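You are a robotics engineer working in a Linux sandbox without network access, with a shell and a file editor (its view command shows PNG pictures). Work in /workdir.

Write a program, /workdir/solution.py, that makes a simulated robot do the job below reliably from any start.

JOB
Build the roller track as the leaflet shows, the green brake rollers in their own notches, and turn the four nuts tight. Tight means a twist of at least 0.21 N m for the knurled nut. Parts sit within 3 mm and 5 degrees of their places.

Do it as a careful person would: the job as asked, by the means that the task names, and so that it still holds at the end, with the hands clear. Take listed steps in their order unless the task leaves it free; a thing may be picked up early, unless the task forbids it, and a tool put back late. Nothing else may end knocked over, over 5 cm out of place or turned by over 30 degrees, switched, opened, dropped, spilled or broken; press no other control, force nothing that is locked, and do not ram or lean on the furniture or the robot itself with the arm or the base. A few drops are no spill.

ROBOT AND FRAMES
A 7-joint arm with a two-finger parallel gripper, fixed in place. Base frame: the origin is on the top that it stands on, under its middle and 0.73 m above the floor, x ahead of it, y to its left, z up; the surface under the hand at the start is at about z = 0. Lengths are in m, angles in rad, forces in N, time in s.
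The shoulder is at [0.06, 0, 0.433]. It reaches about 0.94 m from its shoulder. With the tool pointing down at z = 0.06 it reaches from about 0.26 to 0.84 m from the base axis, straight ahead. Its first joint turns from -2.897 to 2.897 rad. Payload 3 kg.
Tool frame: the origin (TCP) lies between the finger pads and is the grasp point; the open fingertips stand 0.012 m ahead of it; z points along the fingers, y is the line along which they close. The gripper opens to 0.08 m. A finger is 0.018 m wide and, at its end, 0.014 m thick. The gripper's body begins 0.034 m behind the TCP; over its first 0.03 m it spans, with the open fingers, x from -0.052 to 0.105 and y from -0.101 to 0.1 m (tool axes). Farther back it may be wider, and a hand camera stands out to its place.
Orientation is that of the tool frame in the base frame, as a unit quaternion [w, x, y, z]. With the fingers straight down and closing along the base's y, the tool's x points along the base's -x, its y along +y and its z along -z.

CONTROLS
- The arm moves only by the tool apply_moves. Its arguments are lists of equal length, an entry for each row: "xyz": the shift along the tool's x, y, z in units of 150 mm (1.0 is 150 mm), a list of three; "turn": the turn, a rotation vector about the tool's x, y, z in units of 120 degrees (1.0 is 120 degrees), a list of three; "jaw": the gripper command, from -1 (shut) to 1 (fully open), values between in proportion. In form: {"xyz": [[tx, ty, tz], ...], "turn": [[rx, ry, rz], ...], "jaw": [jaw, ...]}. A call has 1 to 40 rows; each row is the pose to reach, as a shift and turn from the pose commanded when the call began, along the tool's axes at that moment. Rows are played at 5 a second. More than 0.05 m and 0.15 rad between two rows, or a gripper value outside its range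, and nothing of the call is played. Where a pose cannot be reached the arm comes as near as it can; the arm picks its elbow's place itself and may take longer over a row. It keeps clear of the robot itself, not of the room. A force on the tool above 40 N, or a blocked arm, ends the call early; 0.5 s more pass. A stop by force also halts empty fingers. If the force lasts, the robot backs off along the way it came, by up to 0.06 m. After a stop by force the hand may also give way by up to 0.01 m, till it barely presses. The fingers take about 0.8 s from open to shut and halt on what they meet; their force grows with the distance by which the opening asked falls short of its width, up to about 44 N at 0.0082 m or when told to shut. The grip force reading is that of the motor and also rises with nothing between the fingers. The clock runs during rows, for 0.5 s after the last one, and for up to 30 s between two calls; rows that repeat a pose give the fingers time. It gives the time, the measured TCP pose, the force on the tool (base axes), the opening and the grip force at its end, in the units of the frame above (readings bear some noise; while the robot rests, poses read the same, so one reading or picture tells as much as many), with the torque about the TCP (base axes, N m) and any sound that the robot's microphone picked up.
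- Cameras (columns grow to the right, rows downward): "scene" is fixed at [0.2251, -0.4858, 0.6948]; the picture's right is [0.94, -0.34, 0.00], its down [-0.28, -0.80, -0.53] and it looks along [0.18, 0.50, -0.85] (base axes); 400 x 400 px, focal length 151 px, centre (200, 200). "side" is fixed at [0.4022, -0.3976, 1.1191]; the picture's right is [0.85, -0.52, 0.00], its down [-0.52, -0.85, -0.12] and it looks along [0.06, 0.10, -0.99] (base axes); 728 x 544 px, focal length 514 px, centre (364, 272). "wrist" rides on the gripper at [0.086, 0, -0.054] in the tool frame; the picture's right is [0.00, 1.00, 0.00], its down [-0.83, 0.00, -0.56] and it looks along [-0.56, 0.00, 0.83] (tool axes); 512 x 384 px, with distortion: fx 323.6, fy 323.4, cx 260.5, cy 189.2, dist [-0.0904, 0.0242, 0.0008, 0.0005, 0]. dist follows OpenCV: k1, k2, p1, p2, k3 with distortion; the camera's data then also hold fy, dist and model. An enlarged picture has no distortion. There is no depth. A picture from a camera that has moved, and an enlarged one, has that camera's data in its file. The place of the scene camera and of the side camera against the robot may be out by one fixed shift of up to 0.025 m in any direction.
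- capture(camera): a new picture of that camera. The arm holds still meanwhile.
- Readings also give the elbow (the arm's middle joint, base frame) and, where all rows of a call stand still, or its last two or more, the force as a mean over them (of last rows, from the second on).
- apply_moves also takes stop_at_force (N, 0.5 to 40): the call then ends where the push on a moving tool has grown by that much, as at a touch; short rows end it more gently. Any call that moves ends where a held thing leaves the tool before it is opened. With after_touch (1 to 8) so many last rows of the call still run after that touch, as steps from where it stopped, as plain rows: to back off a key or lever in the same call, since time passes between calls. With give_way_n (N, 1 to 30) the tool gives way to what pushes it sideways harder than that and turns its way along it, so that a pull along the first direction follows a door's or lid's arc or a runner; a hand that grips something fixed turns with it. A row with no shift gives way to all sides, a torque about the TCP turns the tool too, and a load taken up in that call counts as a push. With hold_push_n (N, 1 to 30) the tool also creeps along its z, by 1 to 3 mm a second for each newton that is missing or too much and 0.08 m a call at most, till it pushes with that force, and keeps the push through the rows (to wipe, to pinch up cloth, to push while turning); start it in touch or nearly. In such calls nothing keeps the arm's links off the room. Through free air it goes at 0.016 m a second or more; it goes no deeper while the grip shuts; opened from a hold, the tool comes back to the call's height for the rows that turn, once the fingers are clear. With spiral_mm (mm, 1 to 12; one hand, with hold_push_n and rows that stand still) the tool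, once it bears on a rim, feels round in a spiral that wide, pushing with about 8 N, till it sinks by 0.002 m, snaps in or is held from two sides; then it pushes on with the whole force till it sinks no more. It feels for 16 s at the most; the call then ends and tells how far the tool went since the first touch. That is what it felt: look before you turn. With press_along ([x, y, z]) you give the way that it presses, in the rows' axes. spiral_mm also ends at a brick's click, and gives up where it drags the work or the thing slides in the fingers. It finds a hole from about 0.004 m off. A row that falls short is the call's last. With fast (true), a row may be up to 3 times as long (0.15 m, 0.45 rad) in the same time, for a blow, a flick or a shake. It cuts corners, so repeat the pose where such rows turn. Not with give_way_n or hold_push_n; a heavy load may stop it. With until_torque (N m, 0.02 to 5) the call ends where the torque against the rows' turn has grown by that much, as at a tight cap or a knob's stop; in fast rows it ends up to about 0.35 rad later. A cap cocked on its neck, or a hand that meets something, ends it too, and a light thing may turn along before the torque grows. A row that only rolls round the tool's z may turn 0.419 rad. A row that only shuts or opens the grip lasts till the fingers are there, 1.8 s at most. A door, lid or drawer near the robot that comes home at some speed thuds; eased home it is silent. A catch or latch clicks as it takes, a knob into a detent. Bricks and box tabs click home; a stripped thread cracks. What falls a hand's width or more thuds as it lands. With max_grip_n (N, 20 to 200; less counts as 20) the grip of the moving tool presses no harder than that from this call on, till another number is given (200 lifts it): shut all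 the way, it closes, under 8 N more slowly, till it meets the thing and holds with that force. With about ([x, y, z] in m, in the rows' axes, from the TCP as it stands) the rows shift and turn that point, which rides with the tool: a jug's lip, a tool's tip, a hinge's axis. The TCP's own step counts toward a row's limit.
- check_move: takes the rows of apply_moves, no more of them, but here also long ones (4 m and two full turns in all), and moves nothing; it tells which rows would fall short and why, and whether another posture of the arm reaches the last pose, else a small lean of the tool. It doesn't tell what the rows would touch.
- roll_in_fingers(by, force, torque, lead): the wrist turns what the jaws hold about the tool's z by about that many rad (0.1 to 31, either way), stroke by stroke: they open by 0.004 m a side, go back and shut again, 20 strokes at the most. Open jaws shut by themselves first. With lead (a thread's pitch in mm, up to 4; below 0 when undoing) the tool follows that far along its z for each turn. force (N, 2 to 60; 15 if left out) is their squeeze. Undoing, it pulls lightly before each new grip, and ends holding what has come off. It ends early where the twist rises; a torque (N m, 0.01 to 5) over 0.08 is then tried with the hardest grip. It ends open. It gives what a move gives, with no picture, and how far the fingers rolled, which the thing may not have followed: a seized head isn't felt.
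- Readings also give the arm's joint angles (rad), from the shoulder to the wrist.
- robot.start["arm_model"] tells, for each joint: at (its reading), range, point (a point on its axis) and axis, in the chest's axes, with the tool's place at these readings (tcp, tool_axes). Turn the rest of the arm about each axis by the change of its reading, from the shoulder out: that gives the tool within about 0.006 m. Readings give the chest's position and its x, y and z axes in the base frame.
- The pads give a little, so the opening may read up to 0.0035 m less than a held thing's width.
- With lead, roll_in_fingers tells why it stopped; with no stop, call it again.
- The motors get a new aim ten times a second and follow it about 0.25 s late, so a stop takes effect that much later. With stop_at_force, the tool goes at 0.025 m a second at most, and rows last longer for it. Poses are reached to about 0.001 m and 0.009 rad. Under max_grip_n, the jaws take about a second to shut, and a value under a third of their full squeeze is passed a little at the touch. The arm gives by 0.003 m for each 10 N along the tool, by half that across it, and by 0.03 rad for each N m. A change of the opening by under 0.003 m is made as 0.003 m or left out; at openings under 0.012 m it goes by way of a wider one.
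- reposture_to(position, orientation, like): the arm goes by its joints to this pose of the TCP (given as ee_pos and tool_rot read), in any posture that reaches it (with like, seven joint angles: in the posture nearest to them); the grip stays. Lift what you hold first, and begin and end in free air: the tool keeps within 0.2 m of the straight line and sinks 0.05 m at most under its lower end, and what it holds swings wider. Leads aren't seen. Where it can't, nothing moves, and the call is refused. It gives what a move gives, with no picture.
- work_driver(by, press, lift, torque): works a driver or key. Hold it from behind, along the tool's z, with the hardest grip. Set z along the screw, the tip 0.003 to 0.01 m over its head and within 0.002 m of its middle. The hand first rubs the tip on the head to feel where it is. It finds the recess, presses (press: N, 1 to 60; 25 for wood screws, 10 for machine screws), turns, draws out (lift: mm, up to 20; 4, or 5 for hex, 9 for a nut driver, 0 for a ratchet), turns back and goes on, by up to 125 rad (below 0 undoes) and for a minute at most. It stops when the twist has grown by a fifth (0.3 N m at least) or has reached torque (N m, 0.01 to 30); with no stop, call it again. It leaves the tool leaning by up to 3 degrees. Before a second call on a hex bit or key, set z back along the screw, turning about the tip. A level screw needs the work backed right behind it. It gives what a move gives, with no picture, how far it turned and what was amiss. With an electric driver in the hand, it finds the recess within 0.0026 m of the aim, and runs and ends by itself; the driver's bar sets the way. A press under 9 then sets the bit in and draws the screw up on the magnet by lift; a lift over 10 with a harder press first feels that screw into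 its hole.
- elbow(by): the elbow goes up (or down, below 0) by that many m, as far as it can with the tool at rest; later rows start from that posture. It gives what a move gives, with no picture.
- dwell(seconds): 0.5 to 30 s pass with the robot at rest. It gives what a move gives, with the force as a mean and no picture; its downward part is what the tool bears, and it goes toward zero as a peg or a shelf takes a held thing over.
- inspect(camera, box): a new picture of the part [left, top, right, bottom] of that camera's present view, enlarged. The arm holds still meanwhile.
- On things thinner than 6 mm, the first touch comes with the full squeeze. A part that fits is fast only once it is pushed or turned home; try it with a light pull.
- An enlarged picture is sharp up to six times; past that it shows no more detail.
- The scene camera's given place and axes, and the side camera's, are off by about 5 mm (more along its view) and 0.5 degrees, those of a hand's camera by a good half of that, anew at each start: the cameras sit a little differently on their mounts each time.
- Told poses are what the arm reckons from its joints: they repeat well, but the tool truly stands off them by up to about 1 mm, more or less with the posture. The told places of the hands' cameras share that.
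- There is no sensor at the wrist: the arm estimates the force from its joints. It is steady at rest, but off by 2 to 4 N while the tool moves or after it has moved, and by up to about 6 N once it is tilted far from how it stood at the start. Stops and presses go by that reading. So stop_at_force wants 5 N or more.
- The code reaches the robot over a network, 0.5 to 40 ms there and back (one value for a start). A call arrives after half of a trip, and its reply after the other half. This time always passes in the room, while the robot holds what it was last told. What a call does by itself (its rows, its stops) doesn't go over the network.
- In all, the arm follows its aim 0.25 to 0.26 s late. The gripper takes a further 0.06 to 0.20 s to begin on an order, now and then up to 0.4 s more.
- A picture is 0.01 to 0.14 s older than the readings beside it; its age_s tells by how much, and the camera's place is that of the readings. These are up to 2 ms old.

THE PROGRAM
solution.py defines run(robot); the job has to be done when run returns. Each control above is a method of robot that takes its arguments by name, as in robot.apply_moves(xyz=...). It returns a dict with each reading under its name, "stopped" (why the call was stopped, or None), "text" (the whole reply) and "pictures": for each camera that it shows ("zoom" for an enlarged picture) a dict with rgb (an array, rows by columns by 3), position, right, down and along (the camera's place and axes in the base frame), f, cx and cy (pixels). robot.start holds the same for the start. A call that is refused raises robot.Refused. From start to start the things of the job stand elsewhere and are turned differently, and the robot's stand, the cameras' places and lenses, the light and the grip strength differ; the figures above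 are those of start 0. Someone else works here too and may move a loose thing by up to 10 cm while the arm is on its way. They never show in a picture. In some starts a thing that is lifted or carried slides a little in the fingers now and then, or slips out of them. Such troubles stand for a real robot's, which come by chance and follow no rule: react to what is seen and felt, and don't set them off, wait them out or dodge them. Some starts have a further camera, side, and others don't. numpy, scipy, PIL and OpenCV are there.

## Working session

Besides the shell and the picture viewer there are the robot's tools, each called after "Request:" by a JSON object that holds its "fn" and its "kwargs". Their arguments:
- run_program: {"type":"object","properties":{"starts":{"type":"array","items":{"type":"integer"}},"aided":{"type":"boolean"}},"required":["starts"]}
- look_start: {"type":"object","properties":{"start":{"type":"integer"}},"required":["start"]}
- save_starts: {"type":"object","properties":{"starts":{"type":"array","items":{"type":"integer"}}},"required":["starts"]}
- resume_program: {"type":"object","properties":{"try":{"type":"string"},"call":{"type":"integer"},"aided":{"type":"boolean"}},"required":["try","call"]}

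Start 0 reads:
clock: 0.0
ee_pos: [0.4324, 0.044, 0.3766]
tool_rot: [-0.001, -0.001, 1.0, 0.0]
ft_force: [0.0, 0.0, 0.0]
torque: [0.0, 0.0, 0.0]
width: 0.08
gripper_force: 0.0
joint angles: [0.105, -0.463, 0.014, 2.69, 0.007, 0.916, 0.112]
elbow: [-0.0069, -0.006, 0.753]
chest position: [-0.0, -0.0002, 0.4332]
chest axes: [[1.0, -0.0002, 0.0], [0.0002, 1.0, 0.0], [0.0, 0.0, 1.0]]
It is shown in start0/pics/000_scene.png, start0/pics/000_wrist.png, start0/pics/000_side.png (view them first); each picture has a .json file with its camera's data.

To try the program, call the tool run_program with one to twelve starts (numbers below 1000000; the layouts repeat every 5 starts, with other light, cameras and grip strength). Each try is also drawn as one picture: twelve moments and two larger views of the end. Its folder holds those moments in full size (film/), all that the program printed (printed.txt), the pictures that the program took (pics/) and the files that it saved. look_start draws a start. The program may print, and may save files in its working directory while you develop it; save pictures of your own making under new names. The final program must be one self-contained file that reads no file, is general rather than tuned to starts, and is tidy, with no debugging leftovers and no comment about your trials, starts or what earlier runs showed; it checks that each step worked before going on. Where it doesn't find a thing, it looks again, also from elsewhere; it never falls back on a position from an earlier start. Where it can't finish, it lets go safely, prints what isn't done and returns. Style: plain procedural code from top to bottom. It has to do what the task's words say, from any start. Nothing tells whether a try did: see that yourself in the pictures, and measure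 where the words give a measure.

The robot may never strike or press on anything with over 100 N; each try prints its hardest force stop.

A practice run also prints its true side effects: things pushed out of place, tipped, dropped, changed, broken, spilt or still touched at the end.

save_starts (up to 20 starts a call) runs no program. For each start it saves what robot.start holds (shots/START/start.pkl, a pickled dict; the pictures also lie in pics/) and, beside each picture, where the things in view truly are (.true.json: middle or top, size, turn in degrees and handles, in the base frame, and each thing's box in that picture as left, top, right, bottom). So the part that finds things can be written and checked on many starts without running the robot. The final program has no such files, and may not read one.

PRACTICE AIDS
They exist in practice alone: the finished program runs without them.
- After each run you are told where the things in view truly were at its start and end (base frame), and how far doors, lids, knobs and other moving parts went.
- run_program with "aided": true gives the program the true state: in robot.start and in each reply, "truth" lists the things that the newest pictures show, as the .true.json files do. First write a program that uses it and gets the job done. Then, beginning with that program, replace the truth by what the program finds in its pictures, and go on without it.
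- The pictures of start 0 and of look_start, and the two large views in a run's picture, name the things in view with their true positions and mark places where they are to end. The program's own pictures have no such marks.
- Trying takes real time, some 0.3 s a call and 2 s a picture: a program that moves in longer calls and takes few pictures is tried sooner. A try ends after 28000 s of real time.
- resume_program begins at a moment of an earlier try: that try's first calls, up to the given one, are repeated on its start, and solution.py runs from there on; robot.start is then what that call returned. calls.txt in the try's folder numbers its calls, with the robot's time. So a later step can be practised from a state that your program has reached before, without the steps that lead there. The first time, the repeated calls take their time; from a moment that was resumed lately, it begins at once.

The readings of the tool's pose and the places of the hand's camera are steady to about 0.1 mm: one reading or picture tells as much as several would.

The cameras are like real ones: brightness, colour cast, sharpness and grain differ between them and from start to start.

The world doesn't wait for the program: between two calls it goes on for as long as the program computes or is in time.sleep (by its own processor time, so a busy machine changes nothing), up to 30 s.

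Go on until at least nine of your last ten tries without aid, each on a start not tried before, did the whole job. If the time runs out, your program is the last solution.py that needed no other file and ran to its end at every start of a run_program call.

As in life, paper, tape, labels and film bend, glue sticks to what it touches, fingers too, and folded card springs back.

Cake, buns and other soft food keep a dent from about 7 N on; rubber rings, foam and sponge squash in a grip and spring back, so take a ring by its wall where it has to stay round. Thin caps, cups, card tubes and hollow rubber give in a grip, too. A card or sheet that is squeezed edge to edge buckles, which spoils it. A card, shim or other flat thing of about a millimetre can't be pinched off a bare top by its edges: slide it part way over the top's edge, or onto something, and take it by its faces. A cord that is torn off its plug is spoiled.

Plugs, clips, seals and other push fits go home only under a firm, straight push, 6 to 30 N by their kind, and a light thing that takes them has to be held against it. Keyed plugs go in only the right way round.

```bash
cd /workdir; ls -laR . | head -50; for f in start0/pics/*.json; do echo $f; cat $f; echo; done; nproc; free -g; python3 -c "import sys,numpy,scipy,cv2,PIL;print(sys.version,numpy.__version__,scipy.__version__,cv2.__version__,PIL.__version__)"
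```

```text
.:
total 16
drwxr-xr-x  4 agent agent 4096 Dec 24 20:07 .
drwxr-xr-x 22 root  root  4096 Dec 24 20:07 ..
drwxr-xr-x  2 agent agent 4096 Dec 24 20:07 pics
drwxr-xr-x  3 agent agent 4096 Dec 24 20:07 start0

./pics:
total 8
drwxr-xr-x 2 agent agent 4096 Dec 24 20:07 .
drwxr-xr-x 4 agent agent 4096 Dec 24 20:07 ..

./start0:
total 12
drwxr-xr-x 3 agent agent 4096 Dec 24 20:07 .
drwxr-xr-x 4 agent agent 4096 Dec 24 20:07 ..
drwxr-xr-x 2 agent agent 4096 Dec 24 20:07 pics

./start0/pics:
total 1108
drwxr-xr-x 2 agent agent   4096 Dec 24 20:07 .
drwxr-xr-x 3 agent agent   4096 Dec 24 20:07 ..
-rw-r--r-- 1 agent agent    196 Jan  1  1970 000_scene.json
-rw-r--r-- 1 agent agent 232753 Jan  1  1970 000_scene.png
-rw-r--r-- 1 agent agent    198 Jan  1  1970 000_side.json
-rw-r--r-- 1 agent agent 559104 Jan  1  1970 000_side.png
-rw-r--r-- 1 agent agent    271 Jan  1  1970 000_wrist.json
-rw-r--r-- 1 agent agent 316732 Jan  1  1970 000_wrist.png
start0/pics/000_scene.json
{"position": [0.2251, -0.4858, 0.6948], "right": [0.9421, -0.3353, 0.0], "down": [-0.2842, -0.7985, -0.5307], "along": [0.1779, 0.5, -0.8476], "f": 151.2, "cx": 200.0, "cy": 200.0, "age_s": 0.077}
start0/pics/000_side.json
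{"position": [0.4022, -0.3976, 1.1191], "right": [0.8513, -0.5246, 0.0], "down": [-0.5209, -0.8453, -0.1192], "along": [0.0625, 0.1015, -0.9929], "f": 514.4, "cx": 364.0, "cy": 272.0, "age_s": 0.11}
start0/pics/000_wrist.json
{"position": [0.3453, 0.0441, 0.4301], "right": [0.0001, 1.0, -0.0002], "down": [0.8284, 0.0, 0.5602], "along": [0.5602, -0.0003, -0.8284], "f": 323.6, "cx": 260.5, "cy": 189.2, "fy": 323.4, "dist": [-0.0904, 0.0242, 0.0008, 0.0005, 0], "model": "radial", "age_s": 0.047}
2
               total        used        free      shared  buff/cache   available
Mem:               3           0           3           0           0           3
Swap:              0           0           0
3.13.15 (main, Aug  5 2026, 12:25:43) [GCC 15.3.0] 2.3.5 1.16.1 4.12.0 12.3.0
```

View /workdir/start0/pics/000_scene.png

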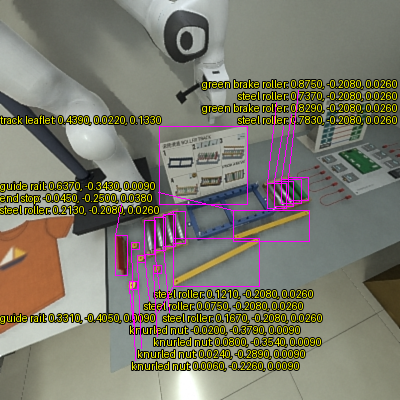

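View /workdir/start0/pics/000_wrist.png

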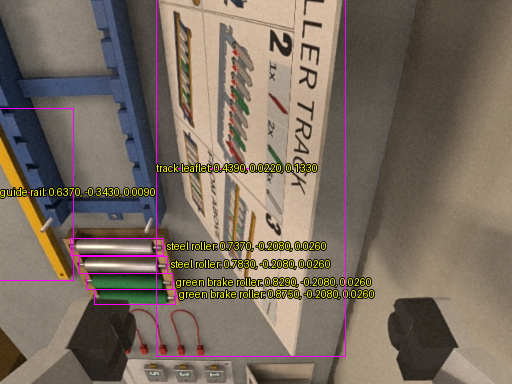

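View /workdir/start0/pics/000_side.png

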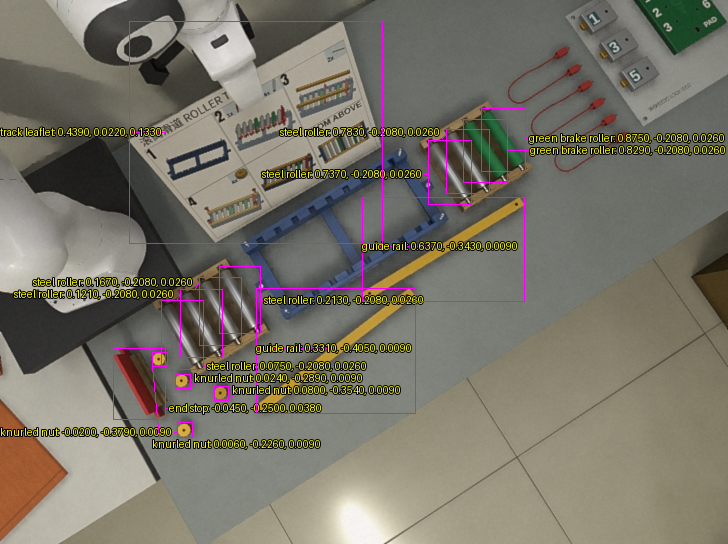

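Request:
{"fn": "save_starts", "kwargs": {"starts": [0,1,2,3,4,5,6,7,8,9,10,11,12,13,14,15,16,17,18,19]}}

```text
shots/0: start.pkl, pics/000_scene.true.json, pics/000_wrist.true.json, pics/000_side.true.json
shots/1: start.pkl, pics/000_scene.true.json, pics/000_wrist.true.json, pics/000_side.true.json
shots/2: start.pkl, pics/000_scene.true.json, pics/000_wrist.true.json, pics/000_side.true.json
shots/3: start.pkl, pics/000_scene.true.json, pics/000_wrist.true.json, pics/000_side.true.json
shots/4: start.pkl, pics/000_scene.true.json, pics/000_wrist.true.json, pics/000_side.true.json
shots/5: start.pkl, pics/000_scene.true.json, pics/000_wrist.true.json, pics/000_side.true.json
shots/6: start.pkl, pics/000_scene.true.json, pics/000_wrist.true.json, pics/000_side.true.json
shots/7: start.pkl, pics/000_scene.true.json, pics/000_wrist.true.json, pics/000_side.true.json
shots/8: start.pkl, pics/000_scene.true.json, pics/000_wrist.true.json, pics/000_side.true.json
shots/9: start.pkl, pics/000_scene.true.json, pics/000_wrist.true.json, pics/000_side.true.json
shots/10: start.pkl, pics/000_scene.true.json, pics/000_wrist.true.json, pics/000_side.true.json
shots/11: start.pkl, pics/000_scene.true.json, pics/000_wrist.true.json, pics/000_side.true.json
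shots/12: start.pkl, pics/000_scene.true.json, pics/000_wrist.true.json, pics/000_side.true.json
shots/13: start.pkl, pics/000_scene.true.json, pics/000_wrist.true.json, pics/000_side.true.json
shots/14: start.pkl, pics/000_scene.true.json, pics/000_wrist.true.json, pics/000_side.true.json
shots/15: start.pkl, pics/000_scene.true.json, pics/000_wrist.true.json, pics/000_side.true.json
shots/16: start.pkl, pics/000_scene.true.json, pics/000_wrist.true.json, pics/000_side.true.json
shots/17: start.pkl, pics/000_scene.true.json, pics/000_wrist.true.json, pics/000_side.true.json
shots/18: start.pkl, pics/000_scene.true.json, pics/000_wrist.true.json, pics/000_side.true.json
shots/19: start.pkl, pics/000_scene.true.json, pics/000_wrist.true.json, pics/000_side.true.json
```

Request:
{"fn": "look_start", "kwargs": {"start": 1}}

```text
clock: 0.0
ee_pos: [0.399, -0.3723, 0.2948]
tool_rot: [0.0, 0.0, 1.0, 0.0]
ft_force: [0.0, 0.0, 0.0]
torque: [0.0, 0.0, 0.0]
width: 0.0801
gripper_force: 0.1
joint angles: [-0.792, 0.072, -0.038, 2.37, 0.003, 0.7, -0.836]
elbow: [0.1309, -0.0771, 0.7422]
chest position: [0.0001, 0.0, 0.4329]
chest axes: [[1.0, -0.0002, 0.0], [0.0002, 1.0, 0.0], [0.0, 0.0, 1.0]]
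pictures: runs/002_start1/pics/000_scene.png, runs/002_start1/pics/000_wrist.png, runs/002_start1/pics/000_side.png
```

```bash
cd /workdir; ls shots/0 shots/0/pics; cat shots/0/pics/000_side.true.json; echo; python3 -c "
import pickle
s=pickle.load(open('shots/0/start.pkl','rb'))
for k,v in s.items():
    if k=='pictures':
        for c,p in v.items(): print(c,{a:(b if a!='rgb' else b.shape) for a,b in p.items()})
    else: print(k,':',v)
"
```

```text
shots/0:
pics
start.pkl

shots/0/pics:
000_scene.json
000_scene.png
000_scene.true.json
000_side.json
000_side.png
000_side.true.json
000_wrist.json
000_wrist.png
000_wrist.true.json
{"time_s": 0.0, "things": [{"name": "steel roller", "centre": [0.213, -0.208, 0.026], "size": [0.026, 0.162, 0.026], "yaw": 0.0, "tilt": 0, "foot_top_z": [0.013, 0.039], "box": [219, 266, 260, 333]}, {"name": "steel roller", "centre": [0.783, -0.208, 0.026], "size": [0.026, 0.162, 0.026], "yaw": 0.0, "tilt": 0, "foot_top_z": [0.013, 0.039], "box": [446, 129, 489, 193]}, {"name": "steel roller", "centre": [0.121, -0.208, 0.026], "size": [0.026, 0.162, 0.026], "yaw": 0.0, "tilt": 0, "foot_top_z": [0.013, 0.039], "box": [180, 289, 222, 357]}, {"name": "green brake roller", "centre": [0.829, -0.208, 0.026], "size": [0.026, 0.162, 0.026], "yaw": 0.0, "tilt": 0, "foot_top_z": [0.013, 0.039], "box": [463, 119, 507, 182]}, {"name": "steel roller", "centre": [0.737, -0.208, 0.026], "size": [0.026, 0.162, 0.026], "yaw": 0.0, "tilt": 0, "foot_top_z": [0.013, 0.039], "box": [428, 140, 471, 204]}, {"name": "steel roller", "centre": [0.075, -0.208, 0.026], "size": [0.026, 0.162, 0.026], "yaw": 0.0, "tilt": 0, "foot_top_z": [0.013, 0.039], "box": [161, 300, 203, 369]}, {"name": "green brake roller", "centre": [0.875, -0.208, 0.026], "size": [0.026, 0.162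, 0.026], "yaw": 0.0, "tilt": 0, "foot_top_z": [0.013, 0.039], "box": [481, 108, 525, 171]}, {"name": "steel roller", "centre": [0.167, -0.208, 0.026], "size": [0.026, 0.162, 0.026], "yaw": 0.0, "tilt": 0, "foot_top_z": [0.013, 0.039], "box": [199, 277, 241, 345]}, {"name": "end stop", "centre": [-0.045, -0.25, 0.038], "size": [0.008, 0.163, 0.066], "yaw": 0.0, "tilt": 0, "foot_top_z": [0.005, 0.071], "box": [113, 348, 165, 419]}, {"name": "guide rail", "centre": [0.331, -0.405, 0.009], "size": [0.4, 0.02, 0.018], "yaw": 6.0, "tilt": 0, "foot_top_z": [0.0, 0.018], "box": [256, 288, 415, 413]}, {"name": "guide rail", "centre": [0.637, -0.343, 0.009], "size": [0.4, 0.02, 0.018], "yaw": -1.0, "tilt": 0, "foot_top_z": [0.0, 0.018], "box": [362, 197, 524, 301]}, {"name": "knurled nut", "centre": [-0.02, -0.379, 0.009], "size": [0.028, 0.028, 0.017], "yaw": -91.0, "tilt": 0, "foot_top_z": [0.0, 0.017], "box": [177, 422, 192, 437]}, {"name": "knurled nut", "centre": [0.08, -0.354, 0.009], "size": [0.028, 0.028, 0.017], "yaw": -57.0, "tilt": 0, "foot_top_z": [0.0, 0.017], "box": [214, 386, 228, 400]}, {"name": "knurled nut", "centre": [0.024, -0.289, 0.009], "size": [0.028, 0.028, 0.017], "yaw": -117.0, "tilt": 0, "foot_top_z": [0.0, 0.017], "box": [175, 374, 190, 388]}, {"name": "knurled nut", "centre": [0.006, -0.226, 0.009], "size": [0.028, 0.028, 0.017], "yaw": -89.0, "tilt": 0, "foot_top_z": [0.0, 0.017], "box": [152, 352, 167, 366]}, {"name": "track leaflet", "centre": [0.439, 0.022, 0.133], "size": [0.42, 0.193, 0.265], "yaw": -1.0, "tilt": 0, "foot_top_z": [0.0, 0.265], "box": [129, 21, 382, 243]}]}
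stopped : None
text : clock: 0.0
ee_pos: [0.4324, 0.044, 0.3766]
tool_rot: [-0.001, -0.001, 1.0, 0.0]
ft_force: [0.0, 0.0, 0.0]
torque: [0.0, 0.0, 0.0]
width: 0.08
gripper_force: 0.0
joint angles: [0.105, -0.463, 0.014, 2.69, 0.007, 0.916, 0.112]
elbow: [-0.0069, -0.006, 0.753]
chest position: [-0.0, -0.0002, 0.4332]
chest axes: [[1.0, -0.0002, 0.0], [0.0002, 1.0, 0.0], [0.0, 0.0, 1.0]]
clock : 0.0
ee_pos : [0.4324, 0.044, 0.3766]
tool_rot : [-0.001, -0.001, 1.0, 0.0]
ft_force : [0.0, 0.0, 0.0]
torque : [0.0, 0.0, 0.0]
width : 0.08
gripper_force : 0.0
joint angles : [0.105, -0.463, 0.014, 2.69, 0.007, 0.916, 0.112]
elbow : [-0.0069, -0.006, 0.753]
chest position : [-0.0, -0.0002, 0.4332]
chest axes : [[1.0, -0.0002, 0.0], [0.0002, 1.0, 0.0], [0.0, 0.0, 1.0]]
scene {'position': array([ 0.2251, -0.4858,  0.6948]), 'right': array([ 0.9421, -0.3353,  0.    ]), 'down': array([-0.2842, -0.7985, -0.5307]), 'along': array([ 0.1779,  0.5   , -0.8476]), 'f': 151.2, 'cx': 200.0, 'cy': 200.0, 'age_s': 0.077, 'rgb': (400, 400, 3)}
wrist {'position': array([0.3453, 0.0441, 0.4301]), 'right': array([ 1.e-04,  1.e+00, -2.e-04]), 'down': array([0.8284, 0.    , 0.5602]), 'along': array([ 5.602e-01, -3.000e-04, -8.284e-01]), 'f': 323.6, 'cx': 260.5, 'cy': 189.2, 'fy': 323.4, 'dist': array([-0.0904,  0.0242,  0.0008,  0.0005,  0.    ]), 'model': 'radial', 'age_s': 0.047, 'rgb': (384, 512, 3)}
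side {'position': array([ 0.4022, -0.3976,  1.1191]), 'right': array([ 0.8513, -0.5246,  0.    ]), 'down': array([-0.5209, -0.8453, -0.1192]), 'along': array([ 0.0625,  0.1015, -0.9929]), 'f': 514.4, 'cx': 364.0, 'cy': 272.0, 'age_s': 0.11, 'rgb': (544, 728, 3)}
arm_model : {'at': [0.10455, -0.46338, 0.01309, 2.69025, 0.00646, 0.9156, 0.11118], 'range': [[-2.86234, 2.86234], [-1.72788, 1.72788], [-2.86234, 2.86234], [0.10472, 3.03687], [-2.86234, 2.86234], [-0.57596, 3.12414], [-3.64774, 2.07694]], 'point': [[0.06, 0.0, 0.0], [0.06, 0.0, 0.0], [-0.0805, -0.0147, 0.2827], [-0.0072, -0.006, 0.3196], [0.3451, 0.0342, 0.1507], [0.3451, 0.0342, 0.1507], [0.4325, 0.044, 0.0436]], 'axis': [[0.0, 0.0, 1.0], [-0.1043, 0.9945, 0.0], [-0.4445, -0.0466, 0.8946], [-0.116, 0.9932, -0.0059], [0.7874, 0.0884, -0.6101], [-0.112, 0.9937, -0.0007], [-0.0009, -0.0008, -1.0]], 'slides': [False, False, False, False, False, False, False], 'tcp': [0.4324, 0.0439, -0.0564], 'tool_axes': [[-1.0, -0.0011, 0.0009], [-0.0011, 1.0, -0.0008], [-0.0009, -0.0008, -1.0]]}
```

```bash
cd /workdir; mkdir -p v; python3 -c "
import cv2,numpy as np
ims=[cv2.imread(f'shots/{i}/pics/000_side.png') for i in range(6)]
print([i.shape for i in ims])
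H=max(i.shape[0] for i in ims);W=max(i.shape[1] for i in ims)
ims=[cv2.copyMakeBorder(i,0,H-i.shape[0],0,W-i.shape[1],0) for i in ims]
cv2.imwrite('v/a.png',np.vstack([np.hstack(ims[0:2]),np.hstack(ims[2:4]),np.hstack(ims[4:6])]))
"
```

```text
[(544, 728, 3), (544, 728, 3), (544, 728, 3), (544, 728, 3), (544, 728, 3), (544, 728, 3)]
```

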